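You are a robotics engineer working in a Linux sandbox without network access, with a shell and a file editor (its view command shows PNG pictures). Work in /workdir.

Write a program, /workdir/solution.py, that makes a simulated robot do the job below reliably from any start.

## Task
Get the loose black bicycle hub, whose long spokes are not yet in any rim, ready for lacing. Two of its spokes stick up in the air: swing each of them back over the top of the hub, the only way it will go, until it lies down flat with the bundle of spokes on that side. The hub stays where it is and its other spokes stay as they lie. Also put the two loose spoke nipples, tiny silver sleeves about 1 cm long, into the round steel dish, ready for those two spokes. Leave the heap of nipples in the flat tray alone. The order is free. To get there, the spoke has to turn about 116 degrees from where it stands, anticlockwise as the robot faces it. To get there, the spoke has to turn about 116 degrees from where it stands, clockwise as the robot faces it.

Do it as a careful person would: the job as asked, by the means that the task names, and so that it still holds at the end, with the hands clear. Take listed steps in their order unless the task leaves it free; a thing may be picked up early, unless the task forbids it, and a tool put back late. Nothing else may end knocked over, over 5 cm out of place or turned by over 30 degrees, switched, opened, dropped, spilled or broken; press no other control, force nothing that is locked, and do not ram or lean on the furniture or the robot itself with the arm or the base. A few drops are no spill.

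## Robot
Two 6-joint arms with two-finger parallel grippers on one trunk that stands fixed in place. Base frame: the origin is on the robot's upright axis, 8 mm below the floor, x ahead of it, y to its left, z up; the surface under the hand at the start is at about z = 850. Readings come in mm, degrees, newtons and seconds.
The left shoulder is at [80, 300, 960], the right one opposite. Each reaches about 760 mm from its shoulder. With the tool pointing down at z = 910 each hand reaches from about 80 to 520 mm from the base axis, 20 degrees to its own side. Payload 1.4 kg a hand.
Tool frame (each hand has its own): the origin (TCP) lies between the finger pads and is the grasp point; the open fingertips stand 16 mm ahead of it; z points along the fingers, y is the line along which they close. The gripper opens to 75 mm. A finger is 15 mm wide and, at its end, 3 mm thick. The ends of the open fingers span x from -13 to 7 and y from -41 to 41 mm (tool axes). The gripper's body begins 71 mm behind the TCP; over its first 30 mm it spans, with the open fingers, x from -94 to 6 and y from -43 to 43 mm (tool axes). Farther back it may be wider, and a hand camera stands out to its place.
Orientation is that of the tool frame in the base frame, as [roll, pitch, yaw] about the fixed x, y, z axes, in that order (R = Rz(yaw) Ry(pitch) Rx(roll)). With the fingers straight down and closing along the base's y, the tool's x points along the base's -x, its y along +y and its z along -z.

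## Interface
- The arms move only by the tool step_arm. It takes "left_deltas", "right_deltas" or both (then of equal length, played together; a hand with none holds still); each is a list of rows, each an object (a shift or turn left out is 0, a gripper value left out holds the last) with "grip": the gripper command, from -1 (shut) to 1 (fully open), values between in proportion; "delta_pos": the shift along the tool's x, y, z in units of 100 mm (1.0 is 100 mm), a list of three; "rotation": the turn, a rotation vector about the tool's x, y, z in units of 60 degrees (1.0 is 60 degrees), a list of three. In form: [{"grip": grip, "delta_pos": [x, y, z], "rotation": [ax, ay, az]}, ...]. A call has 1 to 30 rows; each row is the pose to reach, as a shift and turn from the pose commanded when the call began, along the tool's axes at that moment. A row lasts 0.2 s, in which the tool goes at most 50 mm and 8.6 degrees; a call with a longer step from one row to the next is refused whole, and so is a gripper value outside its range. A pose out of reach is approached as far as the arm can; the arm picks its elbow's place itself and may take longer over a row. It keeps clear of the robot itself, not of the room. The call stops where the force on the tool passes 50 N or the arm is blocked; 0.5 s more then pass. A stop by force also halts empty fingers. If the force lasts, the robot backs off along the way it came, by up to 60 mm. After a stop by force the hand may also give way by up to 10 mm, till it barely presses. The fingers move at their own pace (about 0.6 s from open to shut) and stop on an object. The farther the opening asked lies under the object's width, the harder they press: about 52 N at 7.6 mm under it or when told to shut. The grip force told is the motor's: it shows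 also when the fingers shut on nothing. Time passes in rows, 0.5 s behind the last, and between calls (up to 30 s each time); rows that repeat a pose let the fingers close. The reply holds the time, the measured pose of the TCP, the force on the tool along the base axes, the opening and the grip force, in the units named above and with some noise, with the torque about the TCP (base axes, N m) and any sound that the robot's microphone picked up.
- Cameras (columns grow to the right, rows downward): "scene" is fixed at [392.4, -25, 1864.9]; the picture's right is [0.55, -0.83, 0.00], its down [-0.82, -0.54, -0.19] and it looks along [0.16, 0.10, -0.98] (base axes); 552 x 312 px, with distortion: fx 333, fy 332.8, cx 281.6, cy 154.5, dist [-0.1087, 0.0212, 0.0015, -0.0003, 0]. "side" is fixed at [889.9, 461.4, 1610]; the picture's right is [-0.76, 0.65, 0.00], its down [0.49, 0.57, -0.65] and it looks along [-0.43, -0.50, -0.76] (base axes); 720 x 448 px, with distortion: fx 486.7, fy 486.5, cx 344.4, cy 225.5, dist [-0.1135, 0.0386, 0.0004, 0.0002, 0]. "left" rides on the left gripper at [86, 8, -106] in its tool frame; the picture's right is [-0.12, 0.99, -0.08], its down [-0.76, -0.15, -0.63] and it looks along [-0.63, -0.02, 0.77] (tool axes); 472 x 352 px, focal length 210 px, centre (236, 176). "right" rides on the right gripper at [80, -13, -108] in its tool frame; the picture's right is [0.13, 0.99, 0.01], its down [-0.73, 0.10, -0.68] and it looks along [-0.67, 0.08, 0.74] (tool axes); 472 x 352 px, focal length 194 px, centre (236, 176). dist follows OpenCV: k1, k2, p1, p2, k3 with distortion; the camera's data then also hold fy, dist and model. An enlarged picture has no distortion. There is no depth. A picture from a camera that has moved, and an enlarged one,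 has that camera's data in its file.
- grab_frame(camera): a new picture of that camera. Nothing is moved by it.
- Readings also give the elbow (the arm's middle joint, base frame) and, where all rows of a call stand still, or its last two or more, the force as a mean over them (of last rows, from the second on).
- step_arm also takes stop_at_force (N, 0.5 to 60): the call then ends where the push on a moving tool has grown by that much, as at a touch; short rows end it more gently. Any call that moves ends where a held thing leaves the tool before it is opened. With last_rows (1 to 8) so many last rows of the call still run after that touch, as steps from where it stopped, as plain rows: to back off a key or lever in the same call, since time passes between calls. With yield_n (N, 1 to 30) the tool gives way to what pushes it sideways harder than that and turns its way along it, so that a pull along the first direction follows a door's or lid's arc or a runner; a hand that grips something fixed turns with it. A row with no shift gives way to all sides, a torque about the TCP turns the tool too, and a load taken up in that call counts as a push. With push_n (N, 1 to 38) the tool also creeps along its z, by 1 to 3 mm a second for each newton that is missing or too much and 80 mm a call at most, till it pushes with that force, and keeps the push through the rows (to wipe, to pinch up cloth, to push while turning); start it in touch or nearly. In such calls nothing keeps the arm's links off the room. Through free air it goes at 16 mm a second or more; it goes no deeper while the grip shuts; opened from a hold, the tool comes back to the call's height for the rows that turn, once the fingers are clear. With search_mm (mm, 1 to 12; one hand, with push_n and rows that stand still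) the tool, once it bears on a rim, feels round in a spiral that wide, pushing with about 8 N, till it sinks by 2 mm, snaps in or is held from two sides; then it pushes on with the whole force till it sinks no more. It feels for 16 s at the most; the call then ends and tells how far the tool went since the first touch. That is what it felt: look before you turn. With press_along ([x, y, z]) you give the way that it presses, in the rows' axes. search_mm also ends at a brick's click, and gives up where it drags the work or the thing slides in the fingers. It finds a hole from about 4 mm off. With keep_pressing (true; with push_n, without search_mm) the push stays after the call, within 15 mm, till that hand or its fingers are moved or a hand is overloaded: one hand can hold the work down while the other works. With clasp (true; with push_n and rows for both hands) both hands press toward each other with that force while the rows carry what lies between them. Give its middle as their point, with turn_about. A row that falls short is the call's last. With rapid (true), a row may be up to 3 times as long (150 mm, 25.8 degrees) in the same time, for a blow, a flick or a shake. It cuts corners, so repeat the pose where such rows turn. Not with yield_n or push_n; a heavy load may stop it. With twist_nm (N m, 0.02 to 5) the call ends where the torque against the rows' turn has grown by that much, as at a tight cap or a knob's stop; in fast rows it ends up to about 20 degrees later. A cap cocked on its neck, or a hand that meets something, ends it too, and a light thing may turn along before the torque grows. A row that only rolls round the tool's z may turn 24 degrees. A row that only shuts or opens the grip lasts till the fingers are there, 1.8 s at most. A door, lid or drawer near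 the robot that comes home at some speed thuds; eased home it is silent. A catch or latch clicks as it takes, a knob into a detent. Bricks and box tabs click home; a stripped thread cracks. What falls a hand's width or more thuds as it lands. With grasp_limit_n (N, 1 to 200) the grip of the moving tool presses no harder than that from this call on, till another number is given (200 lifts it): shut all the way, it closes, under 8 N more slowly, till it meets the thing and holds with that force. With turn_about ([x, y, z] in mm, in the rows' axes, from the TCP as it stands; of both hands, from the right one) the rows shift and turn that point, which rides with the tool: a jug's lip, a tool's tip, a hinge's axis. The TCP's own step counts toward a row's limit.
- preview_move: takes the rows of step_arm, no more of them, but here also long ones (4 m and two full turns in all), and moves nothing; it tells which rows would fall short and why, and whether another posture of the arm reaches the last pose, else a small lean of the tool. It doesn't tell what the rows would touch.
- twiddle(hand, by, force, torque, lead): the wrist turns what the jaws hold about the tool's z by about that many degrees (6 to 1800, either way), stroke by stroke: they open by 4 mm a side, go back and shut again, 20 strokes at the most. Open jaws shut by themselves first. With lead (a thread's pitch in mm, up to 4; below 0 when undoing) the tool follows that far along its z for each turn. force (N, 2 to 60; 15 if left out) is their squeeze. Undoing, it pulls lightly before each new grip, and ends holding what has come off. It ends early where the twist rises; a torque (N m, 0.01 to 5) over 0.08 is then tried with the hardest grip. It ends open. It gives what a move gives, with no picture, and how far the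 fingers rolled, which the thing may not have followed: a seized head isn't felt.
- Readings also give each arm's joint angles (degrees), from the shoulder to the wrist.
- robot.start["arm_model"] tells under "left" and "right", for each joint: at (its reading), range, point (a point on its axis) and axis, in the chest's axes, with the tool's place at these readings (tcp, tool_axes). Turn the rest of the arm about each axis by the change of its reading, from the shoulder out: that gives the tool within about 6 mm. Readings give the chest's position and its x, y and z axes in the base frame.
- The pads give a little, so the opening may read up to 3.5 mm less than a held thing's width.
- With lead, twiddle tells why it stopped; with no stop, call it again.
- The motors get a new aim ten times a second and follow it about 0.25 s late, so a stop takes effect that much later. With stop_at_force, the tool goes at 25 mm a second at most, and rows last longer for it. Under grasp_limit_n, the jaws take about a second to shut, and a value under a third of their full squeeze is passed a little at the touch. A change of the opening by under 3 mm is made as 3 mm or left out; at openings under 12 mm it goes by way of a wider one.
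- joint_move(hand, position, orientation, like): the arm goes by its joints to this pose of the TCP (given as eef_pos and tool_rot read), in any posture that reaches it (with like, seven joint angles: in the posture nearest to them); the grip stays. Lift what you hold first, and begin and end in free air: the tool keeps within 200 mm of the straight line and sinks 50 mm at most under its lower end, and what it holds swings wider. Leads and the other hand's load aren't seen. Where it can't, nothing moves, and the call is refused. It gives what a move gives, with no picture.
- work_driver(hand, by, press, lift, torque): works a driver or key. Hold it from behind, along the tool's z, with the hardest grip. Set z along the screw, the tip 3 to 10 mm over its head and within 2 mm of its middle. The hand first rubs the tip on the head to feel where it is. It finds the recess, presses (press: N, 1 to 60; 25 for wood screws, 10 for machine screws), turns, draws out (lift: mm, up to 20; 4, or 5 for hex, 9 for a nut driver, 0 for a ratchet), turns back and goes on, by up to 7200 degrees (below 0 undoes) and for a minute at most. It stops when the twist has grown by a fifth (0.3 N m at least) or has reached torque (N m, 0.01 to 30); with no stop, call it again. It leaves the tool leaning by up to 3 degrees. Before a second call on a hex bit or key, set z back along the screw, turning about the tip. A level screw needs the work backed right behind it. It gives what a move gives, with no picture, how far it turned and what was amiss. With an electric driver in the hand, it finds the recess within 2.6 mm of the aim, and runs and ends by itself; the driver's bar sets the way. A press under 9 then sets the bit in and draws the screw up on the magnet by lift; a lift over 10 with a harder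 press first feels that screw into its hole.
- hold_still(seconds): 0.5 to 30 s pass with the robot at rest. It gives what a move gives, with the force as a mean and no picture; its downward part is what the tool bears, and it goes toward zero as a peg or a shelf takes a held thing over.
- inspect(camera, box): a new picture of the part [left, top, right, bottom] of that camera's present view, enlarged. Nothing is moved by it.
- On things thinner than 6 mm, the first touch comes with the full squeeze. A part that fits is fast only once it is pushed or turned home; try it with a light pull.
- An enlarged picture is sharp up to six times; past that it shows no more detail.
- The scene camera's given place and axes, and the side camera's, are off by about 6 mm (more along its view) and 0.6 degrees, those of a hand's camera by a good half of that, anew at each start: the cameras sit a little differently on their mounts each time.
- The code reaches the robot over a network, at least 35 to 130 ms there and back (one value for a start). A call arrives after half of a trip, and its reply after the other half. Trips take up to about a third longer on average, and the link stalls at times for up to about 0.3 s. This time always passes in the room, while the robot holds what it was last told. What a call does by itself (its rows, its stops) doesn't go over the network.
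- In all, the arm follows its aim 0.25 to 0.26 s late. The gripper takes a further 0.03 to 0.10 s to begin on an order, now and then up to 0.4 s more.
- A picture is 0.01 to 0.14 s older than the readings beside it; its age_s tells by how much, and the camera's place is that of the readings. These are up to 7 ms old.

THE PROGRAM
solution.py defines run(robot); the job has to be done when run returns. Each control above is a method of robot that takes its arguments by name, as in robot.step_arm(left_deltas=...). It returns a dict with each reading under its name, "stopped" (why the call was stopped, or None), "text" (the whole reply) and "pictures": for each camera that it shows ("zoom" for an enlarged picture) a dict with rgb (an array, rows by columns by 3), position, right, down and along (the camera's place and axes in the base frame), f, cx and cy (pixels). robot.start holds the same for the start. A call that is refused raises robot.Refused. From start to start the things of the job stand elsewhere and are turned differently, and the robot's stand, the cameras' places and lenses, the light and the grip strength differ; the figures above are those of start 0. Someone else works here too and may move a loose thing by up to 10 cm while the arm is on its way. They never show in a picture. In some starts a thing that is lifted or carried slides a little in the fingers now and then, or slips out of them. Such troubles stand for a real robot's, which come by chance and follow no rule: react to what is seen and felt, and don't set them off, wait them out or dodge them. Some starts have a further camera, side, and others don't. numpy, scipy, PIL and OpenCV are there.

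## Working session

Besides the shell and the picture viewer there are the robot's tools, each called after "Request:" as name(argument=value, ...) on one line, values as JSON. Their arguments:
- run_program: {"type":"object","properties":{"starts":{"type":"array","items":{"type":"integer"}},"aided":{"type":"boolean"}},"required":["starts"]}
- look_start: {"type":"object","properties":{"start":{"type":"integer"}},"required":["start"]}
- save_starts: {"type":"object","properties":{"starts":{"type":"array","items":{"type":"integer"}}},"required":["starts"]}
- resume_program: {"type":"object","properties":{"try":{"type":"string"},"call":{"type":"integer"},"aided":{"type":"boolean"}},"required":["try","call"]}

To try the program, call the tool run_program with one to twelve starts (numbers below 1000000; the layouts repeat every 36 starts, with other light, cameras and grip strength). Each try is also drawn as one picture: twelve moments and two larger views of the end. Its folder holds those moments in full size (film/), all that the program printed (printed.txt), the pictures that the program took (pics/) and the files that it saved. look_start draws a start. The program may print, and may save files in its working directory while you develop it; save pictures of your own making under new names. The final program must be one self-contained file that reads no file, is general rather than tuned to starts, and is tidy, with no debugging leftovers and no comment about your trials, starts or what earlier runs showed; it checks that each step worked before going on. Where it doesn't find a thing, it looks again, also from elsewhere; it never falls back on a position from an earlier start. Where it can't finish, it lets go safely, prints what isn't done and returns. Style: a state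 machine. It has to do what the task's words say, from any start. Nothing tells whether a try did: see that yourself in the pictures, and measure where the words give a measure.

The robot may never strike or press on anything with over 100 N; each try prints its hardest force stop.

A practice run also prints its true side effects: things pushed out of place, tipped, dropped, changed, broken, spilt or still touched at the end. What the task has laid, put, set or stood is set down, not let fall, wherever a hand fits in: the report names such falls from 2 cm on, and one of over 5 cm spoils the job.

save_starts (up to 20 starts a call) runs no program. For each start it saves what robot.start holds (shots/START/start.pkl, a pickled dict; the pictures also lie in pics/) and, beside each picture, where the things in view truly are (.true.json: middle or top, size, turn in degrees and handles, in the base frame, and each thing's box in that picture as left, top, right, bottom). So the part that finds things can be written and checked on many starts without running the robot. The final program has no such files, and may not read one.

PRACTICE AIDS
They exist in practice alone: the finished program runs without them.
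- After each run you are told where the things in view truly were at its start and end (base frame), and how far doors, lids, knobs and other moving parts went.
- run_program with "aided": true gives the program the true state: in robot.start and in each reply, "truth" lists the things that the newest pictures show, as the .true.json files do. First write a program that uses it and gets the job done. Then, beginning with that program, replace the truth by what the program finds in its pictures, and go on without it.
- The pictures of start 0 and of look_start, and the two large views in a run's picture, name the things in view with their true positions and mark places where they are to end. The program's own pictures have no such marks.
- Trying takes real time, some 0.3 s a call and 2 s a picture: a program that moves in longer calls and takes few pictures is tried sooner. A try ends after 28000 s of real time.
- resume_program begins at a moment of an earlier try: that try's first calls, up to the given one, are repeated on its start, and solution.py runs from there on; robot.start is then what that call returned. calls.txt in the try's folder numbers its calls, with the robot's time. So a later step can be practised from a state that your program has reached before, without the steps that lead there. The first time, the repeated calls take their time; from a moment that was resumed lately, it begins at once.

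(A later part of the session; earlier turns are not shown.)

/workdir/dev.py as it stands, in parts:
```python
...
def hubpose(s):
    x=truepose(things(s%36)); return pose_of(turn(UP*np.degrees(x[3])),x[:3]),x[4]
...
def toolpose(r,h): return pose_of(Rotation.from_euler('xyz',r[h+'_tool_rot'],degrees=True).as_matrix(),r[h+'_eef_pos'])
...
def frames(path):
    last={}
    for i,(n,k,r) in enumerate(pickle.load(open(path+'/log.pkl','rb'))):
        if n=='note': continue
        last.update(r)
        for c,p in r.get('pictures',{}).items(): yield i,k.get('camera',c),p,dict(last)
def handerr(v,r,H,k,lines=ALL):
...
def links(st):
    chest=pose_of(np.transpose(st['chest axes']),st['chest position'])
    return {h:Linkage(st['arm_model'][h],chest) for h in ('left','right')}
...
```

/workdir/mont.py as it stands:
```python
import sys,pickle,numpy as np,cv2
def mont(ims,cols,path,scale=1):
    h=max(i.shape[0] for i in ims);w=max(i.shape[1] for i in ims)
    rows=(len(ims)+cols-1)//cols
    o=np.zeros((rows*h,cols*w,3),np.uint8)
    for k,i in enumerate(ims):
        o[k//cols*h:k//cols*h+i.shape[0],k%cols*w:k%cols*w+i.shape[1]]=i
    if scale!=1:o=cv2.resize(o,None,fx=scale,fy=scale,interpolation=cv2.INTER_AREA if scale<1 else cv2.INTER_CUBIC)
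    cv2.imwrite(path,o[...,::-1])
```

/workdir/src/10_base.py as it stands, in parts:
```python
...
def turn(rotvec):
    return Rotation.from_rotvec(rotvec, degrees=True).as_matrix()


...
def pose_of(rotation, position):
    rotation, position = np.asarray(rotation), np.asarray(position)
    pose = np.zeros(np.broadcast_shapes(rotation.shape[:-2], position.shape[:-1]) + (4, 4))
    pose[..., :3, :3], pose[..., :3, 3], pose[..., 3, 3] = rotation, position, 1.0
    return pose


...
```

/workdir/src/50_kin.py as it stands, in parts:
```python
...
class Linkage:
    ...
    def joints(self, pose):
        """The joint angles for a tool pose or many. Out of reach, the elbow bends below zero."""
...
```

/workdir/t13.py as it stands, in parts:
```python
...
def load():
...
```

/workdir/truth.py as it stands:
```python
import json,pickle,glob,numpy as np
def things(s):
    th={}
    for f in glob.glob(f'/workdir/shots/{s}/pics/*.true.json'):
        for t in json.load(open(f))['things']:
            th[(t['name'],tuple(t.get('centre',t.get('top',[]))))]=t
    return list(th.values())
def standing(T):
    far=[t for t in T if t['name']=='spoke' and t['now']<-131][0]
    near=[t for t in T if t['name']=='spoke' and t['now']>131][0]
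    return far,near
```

View /workdir/runs/008_start14/film.png

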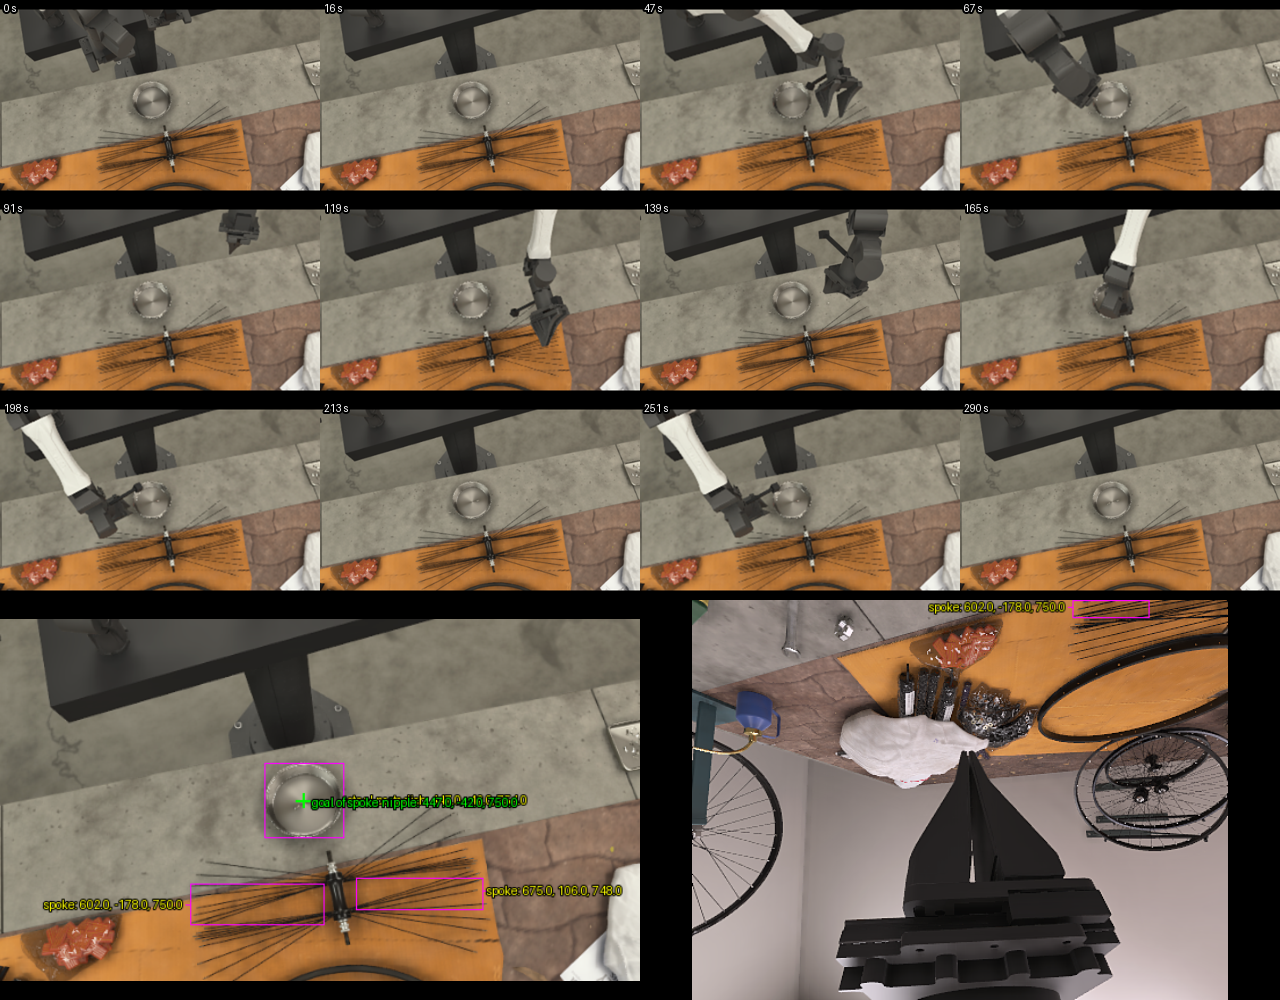

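```bash
cd /workdir && cat > show.py <<'E'
from dev import *
ims=[]
for a in sys.argv[2:]:
    run,ids=a.split(':'); L=pickle.load(open(glob.glob('runs/'+run.replace('_','_start'))[0]+'/log.pkl','rb'))
    for i in eval('['+ids+']'):
        n,k,r=L[i]
        for c,p in r.get('pictures',{}).items():
            im=cv2.resize(np.uint8(p['rgb']),(354,264),interpolation=cv2.INTER_AREA); cv2.putText(im,f"{run} {i} {k.get('camera')}",(3,14),0,.5,(255,255,0)); ims.append(im)
mont(ims,int(sys.argv[1]),'v/a.png')
E
python3 show.py 4 008_14:94,96,104,108,128,129,278,280,297,300,283,99; grep -v '^hub\|^track\|^search\|step\|^spoke' runs/008_start1/out.txt | cut -c1-110 | sed -n '/find_nipple/,$p'; grep '^hub' runs/008_start14/out.txt | tail -n 5
```

```text
STATE find_nipple 158 call 75
patch scene [480.3 123.9 743.9] [17.5  5.6] 0.088 0.68
STATE approach_nipple 158 call 84
go left 0.0 [480.3 123.9 812.7] h89 [-0. -0.]
dish left None
dish left None
dish scene ('0.52', array([395.3,  -3.8, 741.1]), 62, 38)
patch left [474.1 131.7 743.9] [14.2  7.3] 0.098 0.98
go left 0.0 [474.1 131.7 813.4] h84 [-0.  0.]
dish left ('0.23', array([389.8,   3.7, 741.1]), 60, 37)
patch left [474.5 130.8 743.9] [13.9  7.4] 0.101 0.96
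go left 0.0 [474.5 130.8 812.6] h86 [-0.  0.]
dish left ('0.24', array([393.3,   6.1, 741.1]), 58, 37)
patch left [475.3 132.7 743.9] [13.9  7.4] 0.092 0.96
STATE straddle_nipple 174 call 95
patch left [473.4 131.3 746.2] [14.4  8.5] 0.095 0.94
touch 2.3 (array([ 1.9, -1.7, -0. ]), 7)
touch 2.3 None
STATE lift_nipple 192 call 119
gap 11.0 15.1
gap 11.0 14.8
STATE carry_nipple 197 call 122
go left 1.5 [395.5  16.8 812.1] h80 [-6.2  0.8]
gap 11.0 15.2
dish left ('0.39', array([385.9,   5.5, 741.1]), 60, 38)
STATE set_nipple_down 199 call 124
floor 5.0
gap 11.0 14.8
patch left [393.4  19.9 759.8] [14.1 12.1] 0.139 0.31
STATE find_nipple 211 call 137
patch scene [458.1 -95.7 743.9] [12.4  6.4] 0.103 0.75
STATE approach_nipple 211 call 167
go left 0.0 [ 275.2  400.3 1082.8] h115 [-40.   0.]
go right 0.0 [458.1 -95.7 812.6] h86 [-0.  0.]
dish right ('0.29', array([389.1,   5.1, 741.1]), 62, 38)
patch right [449.8 -91.5 743.9] [13.9  7.6] 0.086 0.96
go right 0.0 [449.8 -91.5 812.7] h85 [-0. -0.]
dish right ('0.29', array([385.7,   5.8, 741.1]), 63, 37)
patch right [450.  -92.  743.9] [13.8  7.8] 0.080 0.95
STATE straddle_nipple 236 call 176
touch 2.3 None
STATE lift_nipple 247 call 188
gap 11.2 10.0
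gap 11.2 10.4
STATE carry_nipple 251 call 191
go right 8.4 [383.8 -18.6 812. ] h140 [-6.2  0. ]
gap 11.2 10.6
dish right ('0.42', array([385.9,   5.6, 741.1]), 66, 37)
STATE set_nipple_down 254 call 193
floor 5.3
gap 11.2 9.4
patch right [381.9 -21.1 760.1] [13.6 12.2] 0.097 0.27
STATE count_nipples 268 call 209
go right 2.3 [338.2 -15.  949.4] h139 [-8.3 -2.2]
dish right ('0.58', array([387.9,   4.8, 741.1]), 66, 36)
patch right [393.8  21.5 754.5] [12.8  6.5] 0.068 0.81
patch right [386.2 -18.9 754.5] [12.8  8.5] 0.072 0.81
STATE finish 270 call 212
go right 0.0 [ 275.2 -400.3 1082.9] h65 [-40.   0.]
hub False [643.4 -20.3 757.5] -6.3 0.902 [  0.    0.3  -0.2  -3.7   0.6   1.7 -13.4   7.8   1.7]
hub False [644.  -20.  757.6] -6.4 0.902 [  0.1   0.6  -0.1  -3.8   0.5   1.7 -14.    8.    3.3]
hub False [644.  -20.2 757.1] -6.4 0.902 [  0.1   0.7  -0.1  -4.    0.4   1.8 -14.5   8.6   4.5]
hub False [644.  -20.2 757.1] -6.4 0.902 None
hub True [637.1 -34.3 757.9] -5.9 0.902 None
```

View /workdir/v/a.png

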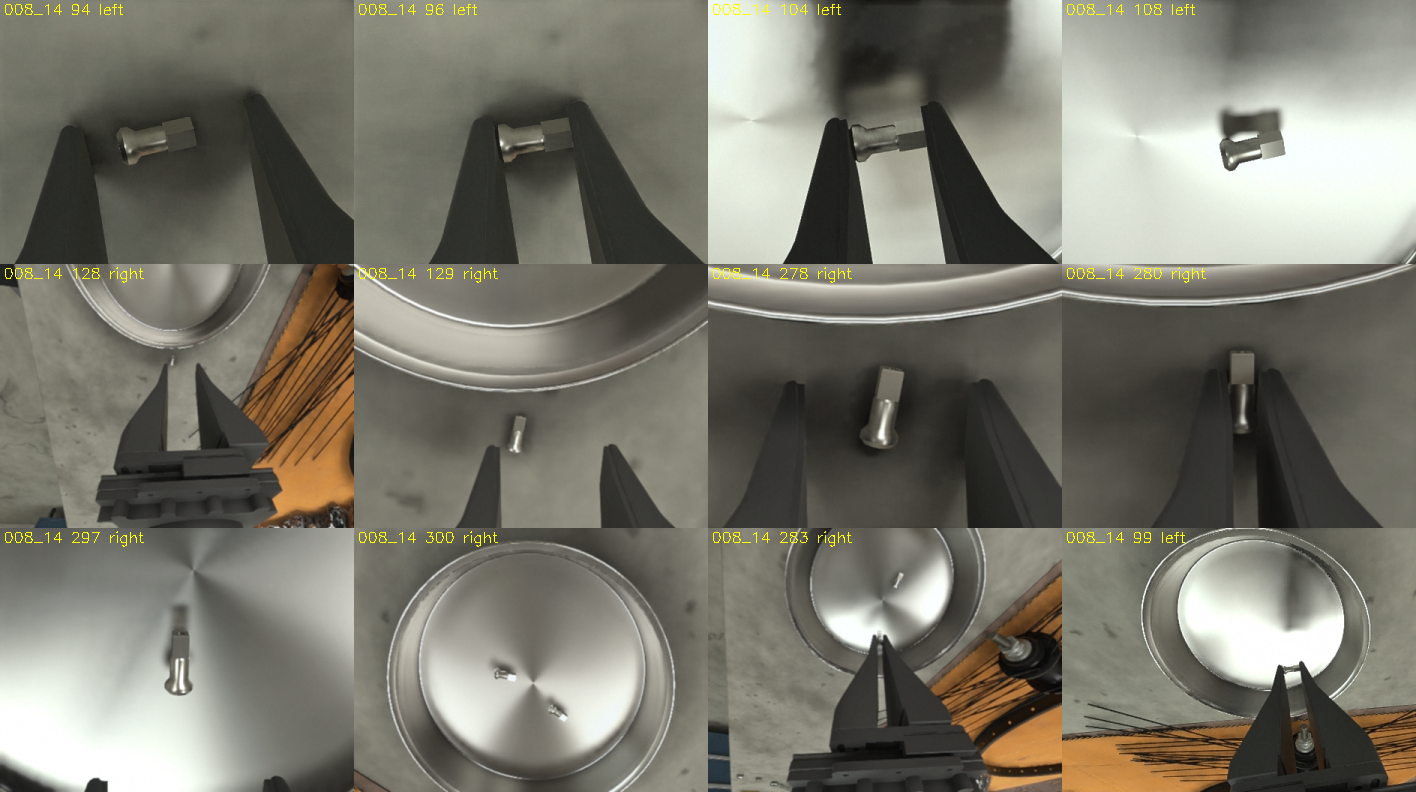

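```bash
cd /workdir && for r in 14 1; do grep '^hub\|^track\|^search' runs/008_start$r/out.txt | tr '\n' ' ' | sed 's/track/\ntrack/g; s/hub False//g' ; echo; python3 -c "
from dev import *
H,k=hubpose($r); print('true',H[:3,3],k)"; done; python3 show.py 4 008_14:7,8,10,12,14,69,70,55
```

```text
search scene 0.88 search scene 0.94  [635.  -32.4 692.4] -6.0 0.970 None 
track side 0.94  [639.8 -35.3 760.9] -6.0 0.899 None 
track right 0.79  [639.6 -31.4 757.4] -6.1 0.903 [-0.   0.1  0.2  1.5 -1.1 -7.5  3.9 10.4  1.1] 
track right 0.81  [639.9 -31.9 758.6] -6.1 0.901 [-0.1  0.3  0.2  1.5 -0.9 -7.7  4.  10.5  1.8] 
track right 0.82  [640.6 -31.6 759.6] -6.1 0.900 [-0.3  0.4  0.5  0.8 -0.4 -8.2  2.1  9.   3.8] 
track scene 0.94  [640.6 -31.6 759.6] -6.1 0.900 None 
track side 0.94  [640.6 -31.6 759.6] -6.1 0.900 None 
track scene 0.91  [640.6 -31.6 759.6] -6.1 0.900 None 
track side 0.86  [640.6 -31.6 759.6] -6.1 0.900 None 
track right 0.75  [640.4 -31.5 758.6] -6.1 0.901 [-0.2  0.6  0.6  0.8 -0.7 -8.   2.4  9.5  5.3] 
track right 0.79  [640.4 -31.5 759. ] -6.1 0.901 [-0.2  0.6  0.6  0.7 -0.7 -8.   2.2  8.7  5.5] 
track right 0.76  [640.8 -31.1 759.1] -6.1 0.900 [-0.2  0.8  0.9  0.2 -0.4 -8.1  1.4  7.4  7.4] 
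track scene 0.91  [640.8 -31.1 759.1] -6.1 0.900 None 
track side 0.76 hub True [641.2 -22.7 756.9] -6.2 0.902 None 
track left 0.82  [641.2 -20.2 757. ] -6.2 0.903 [ -0.1  -0.1  -0.4  -2.9   0.9   1.3 -11.2   6.2  -1.5] 
track left 0.82  [643.1 -20.5 757.9] -6.3 0.902 [ -0.2   0.2  -0.2  -3.1   0.6   1.3 -11.2   7.2   0.3] 
track left 0.80  [643.5 -20.6 757.6] -6.3 0.902 [  0.    0.3  -0.2  -3.6   0.4   1.8 -12.9   7.9   1.4] 
track scene 0.92  [643.5 -20.6 757.6] -6.3 0.902 None 
track side 0.74  [643.5 -20.6 757.6] -6.3 0.902 None 
track scene 0.93  [643.5 -20.6 757.6] -6.3 0.902 None 
track side 0.87  [643.5 -20.6 757.6] -6.3 0.902 None 
track left 0.82  [643.4 -20.3 757.5] -6.3 0.902 [  0.    0.3  -0.2  -3.7   0.6   1.7 -13.4   7.8   1.7] 
track left 0.79  [644.  -20.  757.6] -6.4 0.902 [  0.1   0.6  -0.1  -3.8   0.5   1.7 -14.    8.    3.3] 
track left 0.79  [644.  -20.2 757.1] -6.4 0.902 [  0.1   0.7  -0.1  -4.    0.4   1.8 -14.5   8.6   4.5] 
track scene 0.91  [644.  -20.2 757.1] -6.4 0.902 None 
track side 0.88 hub True [637.1 -34.3 757.9] -5.9 0.902 None 
true [635.7 -35.6 763.7] 0.8942276743190223
search scene 0.88 search scene 0.91  [633.9  69.8 746.2] -3.3 0.970 None 
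track side 0.93  [622.5  15.5 774.5] -3.3 0.900 None 
track right 0.71  [625.3  15.9 773.3] -3.3 0.899 [ 0.3 -0.4 -0.4 -1.9  1.7 -2.4 -5.  -8.8 -2.1] 
track right 0.73  [626.   16.  773.5] -3.4 0.899 [ 0.3 -0.3 -0.4 -2.   1.9 -2.7 -5.1 -9.4 -1.2] 
track right 0.74  [627.   15.9 774.1] -3.3 0.898 [ -0.1  -0.1  -0.1  -2.7   2.3  -3.3  -8.2 -10.3   0.4] 
track scene 0.92  [627.   15.9 774.1] -3.3 0.898 None 
track side 0.93  [627.   15.9 774.1] -3.3 0.898 None 
track scene 0.88  [627.   15.9 774.1] -3.3 0.898 None 
track side 0.91  [627.   15.9 774.1] -3.3 0.898 None 
track right 0.70  [627.2  16.  773.5] -3.3 0.898 [ -0.1  -0.2  -0.1  -2.6   2.3  -3.2  -8.1 -10.    0.8] 
track right 0.67  [627.4  15.7 773.5] -3.3 0.898 [-0.1 -0.1 -0.1 -2.7  2.3 -3.2 -8.5 -9.8  1.5] 
track right 0.70  [627.7  15.5 773.9] -3.3 0.897 [ -0.3  -0.   -0.   -3.    2.5  -3.5  -9.7 -10.    2.1] 
track scene 0.87  [627.7  15.5 773.9] -3.3 0.897 None 
track side 0.88  [627.7  15.5 773.9] -3.3 0.897 None 
track left 0.84  [627.2  19.  772.5] -3.3 0.900 [-0.5 -0.2 -0.  -2.1  1.5 -0.1 -8.2 -2.6  0.5] 
track left 0.82  [627.4  19.2 772.6] -3.4 0.900 [-0.3 -0.1 -0.  -2.   1.1 -0.1 -7.6 -3.8  1. ] 
track left 0.81  [627.3  19.3 771.9] -3.4 0.901 [-0.3 -0.1 -0.1 -1.9  1.1  0.  -7.8 -4.   0.8] 
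track scene 0.88  [627.3  19.3 771.9] -3.4 0.901 None 
track side 0.86  [627.3  19.3 771.9] -3.4 0.901 None 
track scene 0.85 hub True [629.7   0.3 773.2] -3.1 0.900 None 
track left 0.82  [628.8  22.4 771.8] -3.2 0.904 [-0.3 -0.1 -0.1 -2.1  1.3 -0.  -8.4 -6.4  1.3] 
track left 0.83  [629.1  20.7 771.8] -3.2 0.904 [-0.1 -0.1 -0.1 -2.   1.2  0.  -8.5 -7.3  1.3] 
track left 0.80  [628.8  19.8 771.4] -3.2 0.904 [-0.1  0.1 -0.2 -2.1  1.1  0.2 -9.3 -7.1  2.1] 
track scene 0.84  [628.8  19.8 771.4] -3.2 0.904 None 
track side 0.89  [628.8  19.8 771.4] -3.2 0.904 None 
track scene 0.89  [628.8  19.8 771.4] -3.2 0.904 None 
track side 0.87  [628.8  19.8 771.4] -3.2 0.904 None 
track left 0.82  [628.6  19.2 771.5] -3.2 0.904 [-0.1  0.1 -0.2 -2.2  1.1  0.1 -9.5 -7.1  2.3] 
track left 0.79  [628.8  19.1 771.5] -3.2 0.904 [ 0.   0.1 -0.2 -2.2  1.   0.2 -9.8 -7.8  2.7] 
track left 0.80  [628.8  18.8 771.1] -3.2 0.904 [ -0.    0.3  -0.2  -2.2   1.    0.2 -10.   -7.3   3.6] 
track scene 0.88  [628.8  18.8 771.1] -3.2 0.904 None 
track side 0.88  [628.8  18.8 771.1] -3.2 0.904 None 
true [623.7  16.9 772.1] 0.9014203153056487
```

View /workdir/v/a.png

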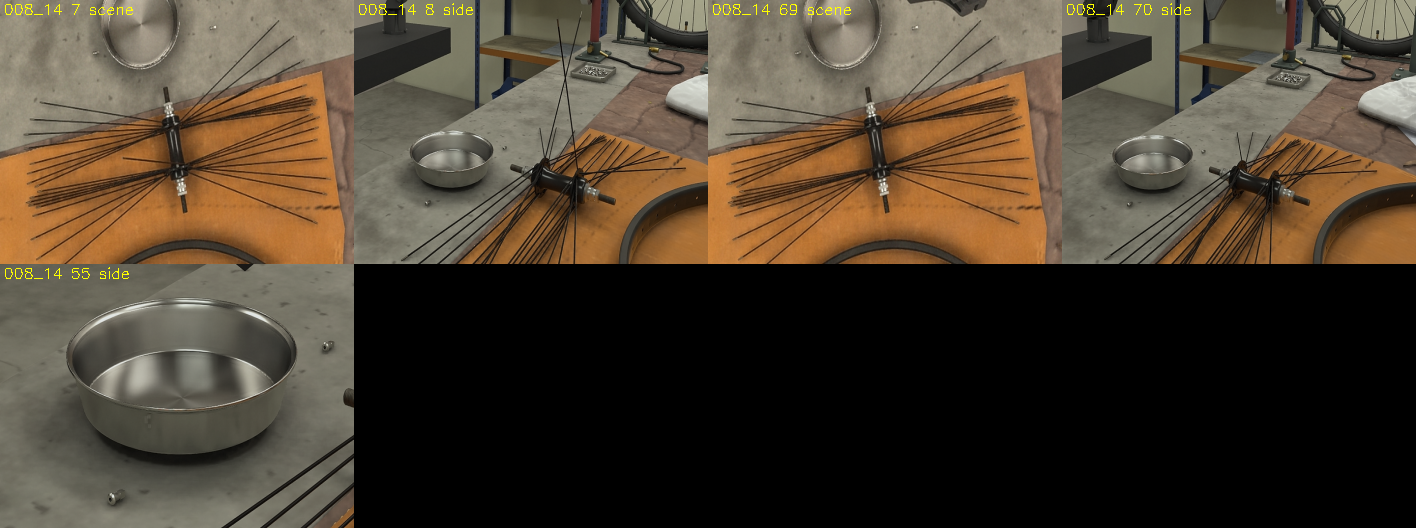

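```bash
cd /workdir
cat > solution.py <<'E'
import numpy as np
def run(robot):
    def s(tag,r): print(tag,r['left_eef_pos'],r['left_tool_rot'],r['left_finger_gap'],r['stopped'],round(r['t'],1)); return r
    def jm(r): return s('jm',robot.joint_move(hand='left',position=list(r['left_eef_pos']),orientation=list(r['left_tool_rot'])))
    r=s('start',robot.step_arm(left_deltas=[{'delta_pos':[0,0,0]}]))
    try: r=jm(r); print(r['text'][:200])
    except robot.Refused as e: print('refused',e)
    r=s('zero',robot.step_arm(left_deltas=[{'delta_pos':[0,0,0]}]))
    r=s('up60',robot.step_arm(left_deltas=[{'delta_pos':[0,0,-.1*i]} for i in range(1,7)]))
    r=s('stop',robot.step_arm(left_deltas=[{'delta_pos':[0,.05*i,0]} for i in range(1,9)],stop_at_force=0.5))
    r=jm(r); r=jm(r)
    r=s('zero',robot.step_arm(left_deltas=[{'delta_pos':[0,0,0]}]))
    r=s('up20',robot.step_arm(left_deltas=[{'delta_pos':[0,0,-.1*i]} for i in range(1,3)]))
    r=s('down20',robot.step_arm(left_deltas=[{'delta_pos':[0,0,.1*i]} for i in range(1,3)]))
E
```

```text
(no output)
```

Request:
resume_program(try="008_start14", call=95)

```text
start 14: the program ran to its end; ended at 168 s after 10 calls; force stops 0; side effects: nipple is still touched; picture: runs/009_start14/film.png
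truly, at the start (base frame, mm): spoke middle [654.0, -64.0, 873.0], turned to -131.8 degrees (shut -132.0, open 132.0); spoke middle [619.0, 12.0, 866.0], turned to 131.8 degrees (shut -132.0, open 132.0); spoke nipple middle [459.0, -135.0, 736.0], turned -96.0 degrees; steel parts dish middle [447.0, -42.0, 754.0], turned -12.0 degrees; spoke middle [551.0, -142.0, 760.0], turned to -102.4 degrees (shut -132.0, open 132.0); spoke middle [559.0, -160.0, 757.0], turned to -60.9 degrees (shut -132.0, open 132.0); spoke middle [567.0, -172.0, 751.0], turned to -17.7 degrees (shut -132.0, open 132.0); spoke middle [577.0, -173.0, 744.0], turned to 25.7 degrees (shut -132.0, open 132.0); spoke middle [589.0, -164.0, 741.0], turned to 68.7 degrees (shut -132.0, open 132.0); spoke middle [608.0, -163.0, 761.0], turned to -80.5 degrees (shut -132.0, open 132.0); spoke middle [603.0, -175.0, 757.0], turned to -38.3 degrees (shut -132.0, open 132.0); spoke middle [597.0, -171.0, 743.0], turned to 47.8 degrees (shut -132.0, open 132.0); spoke middle [563.0, 96.0, 757.0], turned to 61.5 degrees (shut -132.0, open 132.0); spoke middle [637.0, -163.0, 762.0], turned to -90.7 degrees (shut -132.0, open 132.0); spoke middle [638.0, -176.0, 758.0], turned to -49.0 degrees (shut -132.0, open 132.0); spoked rear hub middle [636.0, -36.0, 764.0], turned -96.0 degrees
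truly, at the end (base frame, mm): spoke middle [675.0, 106.0, 748.0], turned to -15.8 degrees (shut -132.0, open 132.0); spoke middle [602.0, -178.0, 750.0], turned to 4.9 degrees (shut -132.0, open 132.0); spoke nipple middle [459.0, -135.0, 736.0], turned -96.0 degrees; steel parts dish middle [447.0, -42.0, 754.0], turned -12.0 degrees; spoke middle [563.0, 96.0, 758.0], turned to 61.7 degrees (shut -132.0, open 132.0); spoke middle [579.0, 109.0, 752.0], turned to 18.1 degrees (shut -132.0, open 132.0); spoke middle [599.0, 110.0, 745.0], turned to -25.6 degrees (shut -132.0, open 132.0); spoke middle [616.0, 99.0, 742.0], turned to -68.7 degrees (shut -132.0, open 132.0); spoke middle [624.0, 91.0, 741.0], turned to -88.9 degrees (shut -132.0, open 132.0); spoke middle [635.0, 95.0, 761.0], turned to 80.5 degrees (shut -132.0, open 132.0); spoke middle [628.0, 104.0, 744.0], turned to -47.8 degrees (shut -132.0, open 132.0); spoke middle [634.0, 107.0, 757.0], turned to 38.3 degrees (shut -132.0, open 132.0); spoke middle [631.0, 111.0, 750.0], turned to -4.9 degrees (shut -132.0, open 132.0); spoke middle [664.0, 95.0, 761.0], turned to 70.2 degrees (shut -132.0, open 132.0); spoke middle [669.0, 105.0, 755.0], turned to 27.6 degrees (shut -132.0, open 132.0); spoke middle [675.0, 97.0, 743.0], turned to -58.3 degrees (shut -132.0, open 132.0)
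truly, parts that move: spoke turns from -132 (shut) to 132 (open) degrees: -131.8 at the start, -131.8 to -15.8 on the way, -15.8 at the end; spoke turns from -132 (shut) to 132 (open) degrees: 131.8 at the start, 131.8 to 131.8 on the way, 131.8 at the end; spoke turns from -132 (shut) to 132 (open) degrees: -102.4 at the start, -102.4 to -102.4 on the way, -102.4 at the end; spoke turns from -132 (shut) to 132 (open) degrees: -60.9 at the start, -60.9 to -60.9 on the way, -60.9 at the end; spoke turns from -132 (shut) to 132 (open) degrees: -17.7 at the start, -17.8 to -17.7 on the way, -17.8 at the end; spoke turns from -132 (shut) to 132 (open) degrees: 25.7 at the start, 25.7 to 25.7 on the way, 25.7 at the end; spoke turns from -132 (shut) to 132 (open) degrees: 68.7 at the start, 68.7 to 68.7 on the way, 68.7 at the end; spoke turns from -132 (shut) to 132 (open) degrees: -80.5 at the start, -80.6 to -80.5 on the way, -80.6 at the end
start [488.5, 93.0, 754.6] [178.9, 0.6, 176.4] 11.0 None 159.4
jm [488.7, 93.8, 755.4] [178.8, 0.6, 176.4] 11.0 None 160.2
t: 160.2
left_eef_pos: [488.7, 93.8, 755.4]
left_tool_rot: [178.8, 0.6, 176.4]
left_ft_force: [7.8, -2.9, -0.1]
left_torque: [0.0, 0.01, -0.01]
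left_finger_gap: 11.0
left_finger_force: 12.7
left_joint
zero [488.6, 93.8, 755.2] [178.8, 0.6, 176.4] 11.0 None 161.0
up60 [484.4, 94.5, 803.7] [178.3, -0.5, 176.4] 11.0 None 162.8
stop [484.7, 94.9, 805.0] [178.4, -0.3, 176.4] 11.0 stopped in row 2 (left hand): the force on the tool changed by as much as was asked; the commanded pose now lies on the row's line, as far along as the tool got 163.7
jm [484.3, 95.1, 805.1] [178.3, -0.4, 176.4] 11.0 None 164.5
jm [484.4, 95.2, 805.0] [178.4, -0.4, 176.4] 11.0 None 165.3
zero [484.4, 95.2, 805.0] [178.4, -0.4, 176.4] 11.0 None 166.1
up20 [482.9, 95.5, 821.6] [178.1, -0.9, 176.4] 11.0 None 167.1
down20 [486.5, 94.3, 809.2] [178.5, 0.0, 176.5] 11.0 None 168.1
```

```bash
cd /workdir && cat > t27.py <<'E'
from dev import *
L=pickle.load(open(sys.argv[1]+'/log.pkl','rb')); h=sys.argv[2]; C=toolpose(L[0][2],h); K=links(L[0][2])[h]
for i,(n,k,r) in enumerate(L):
    if n=='step_arm' and h+'_deltas' in k:
        d=k[h+'_deltas'][-1]; C=C@pose_of(turn(np.array(d['rotation'])*60),np.array(d['delta_pos'])*100)
        if int(sys.argv[3])<=i<=int(sys.argv[4]): T=toolpose(r,h); print(i,len(k[h+'_deltas']),T[:3,3],(C-T)[:3,3],(100*(K.joints(C)-K.joints(T))).round(),r[h+'_ft_force'])
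E
python3 t27.py runs/008_start14 left 79 108
```

```text
79 11 [494.   89.7 803.6] [-1.8  0.3 -4.3] [-17.   3.  97. -66.  20.  47.] [-10.2, 4.2, 0.0]
82 4 [488.5  92.1 803.5] [ 1.5 -1.6  6.2] [  -5. -102.   46.  -30.   -5.  -36.] [-8.8, 3.9, -1.3]
85 3 [490.8  89.6 771.5] [-3.1  1.  -7.6] [-13.  73.  41. -28.  29. -28.] [-6.0, 3.2, 1.7]
86 1 [487.5  92.5 762.9] [-2.  -0.9 -4.5] [-25.  37.  35. -37.  22. -30.] [-4.8, 2.2, 0.5]
87 1 [486.7  92.2 762.6] [ 2.  -1.7  7.8] [-13. -98.   3.  16.  18. -22.] [10.8, -4.4, -3.0]
88 1 [490.4  89.6 765.8] [ 3.9 -1.7  7.9] [ -7. -79. -41.   9.  23.   4.] [-6.8, 3.1, -0.4]
89 1 [491.4  90.4 768.4] [-1.9  1.  -3.7] [-11.  35.  22.  -8.  27.  37.] [3.1, -2.8, 1.7]
90 2 [489.4  90.8 756.7] [-2.4  1.  -5.1] [-4. 70. -9. 13.  3. 23.] [7.1, -2.8, -0.2]
91 1 [488.6  91.7 754.8] [-2.9  0.1 -7.1] [-10.  79.  18. -28. -18.  25.] [1.0, 0.6, 4.4]
92 1 [488.2  91.5 754.9] [-3.3  0.2 -9.4] [ -6. 122. -10. -19. -20. -11.] [-7.2, 3.6, 2.3]
93 1 [488.9  92.9 755. ] [ -4.3  -1.6 -11.7] [-28. 127.  31. -71. -17. -57.] [-2.0, -0.3, 2.4]
95 6 [488.4  93.3 754.6] [ -3.8  -2.  -11.3] [ -18.  108.   58. -102.  -51.  -48.] [4.4, -0.8, 4.1]
97 5 [487.6  90.8 808.5] [ 1.7 -1.6  9.2] [   9. -122.   19.    2.  -55.   19.] [-7.3, 4.2, -1.8]
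98 5 [448.6 -15.2 801.5] [-1.   2.  -7.7] [ -4.  49.  80. -69.  47. -14.] [-6.4, 3.7, 0.5]
100 2 [449.7 -15.8 776.2] [-1.8  3.  -8.5] [ -12.   28.  139. -103.   82.  -13.] [-0.1, -0.9, 1.4]
101 2 [450.5 -14.4 766.7] [-2.7  3.  -9.8] [ -11.   41.  146. -111.   62.  -23.] [7.5, -5.8, 2.9]
102 1 [449.6 -15.2 766.2] [ -4.4   1.3 -12.4] [  -9.   70.  153. -138.  -23.  -24.] [4.9, -4.1, 4.3]
103 1 [449.5 -15.3 766.2] [ -4.3   1.5 -14.4] [  -7.   87.  166. -168.  -24.  -22.] [5.6, -4.5, 5.1]
105 1 [449.8 -15.7 767.4] [ 1.2 -2.6  9.4] [ -11. -120.   19.   12.   -7.  -27.] [9.0, -7.5, -1.3]
106 6 [450.5 -15.3 768.3] [ 0.5 -3.   8.5] [ -17. -112.   23.    7.  -14.  -24.] [4.7, -3.6, -0.4]
107 4 [448.3 -14.1 810.6] [ 2.  -3.6 11.8] [ -12.  -52. -170.  120.  -15.  -28.] [7.8, -6.3, -1.7]
```

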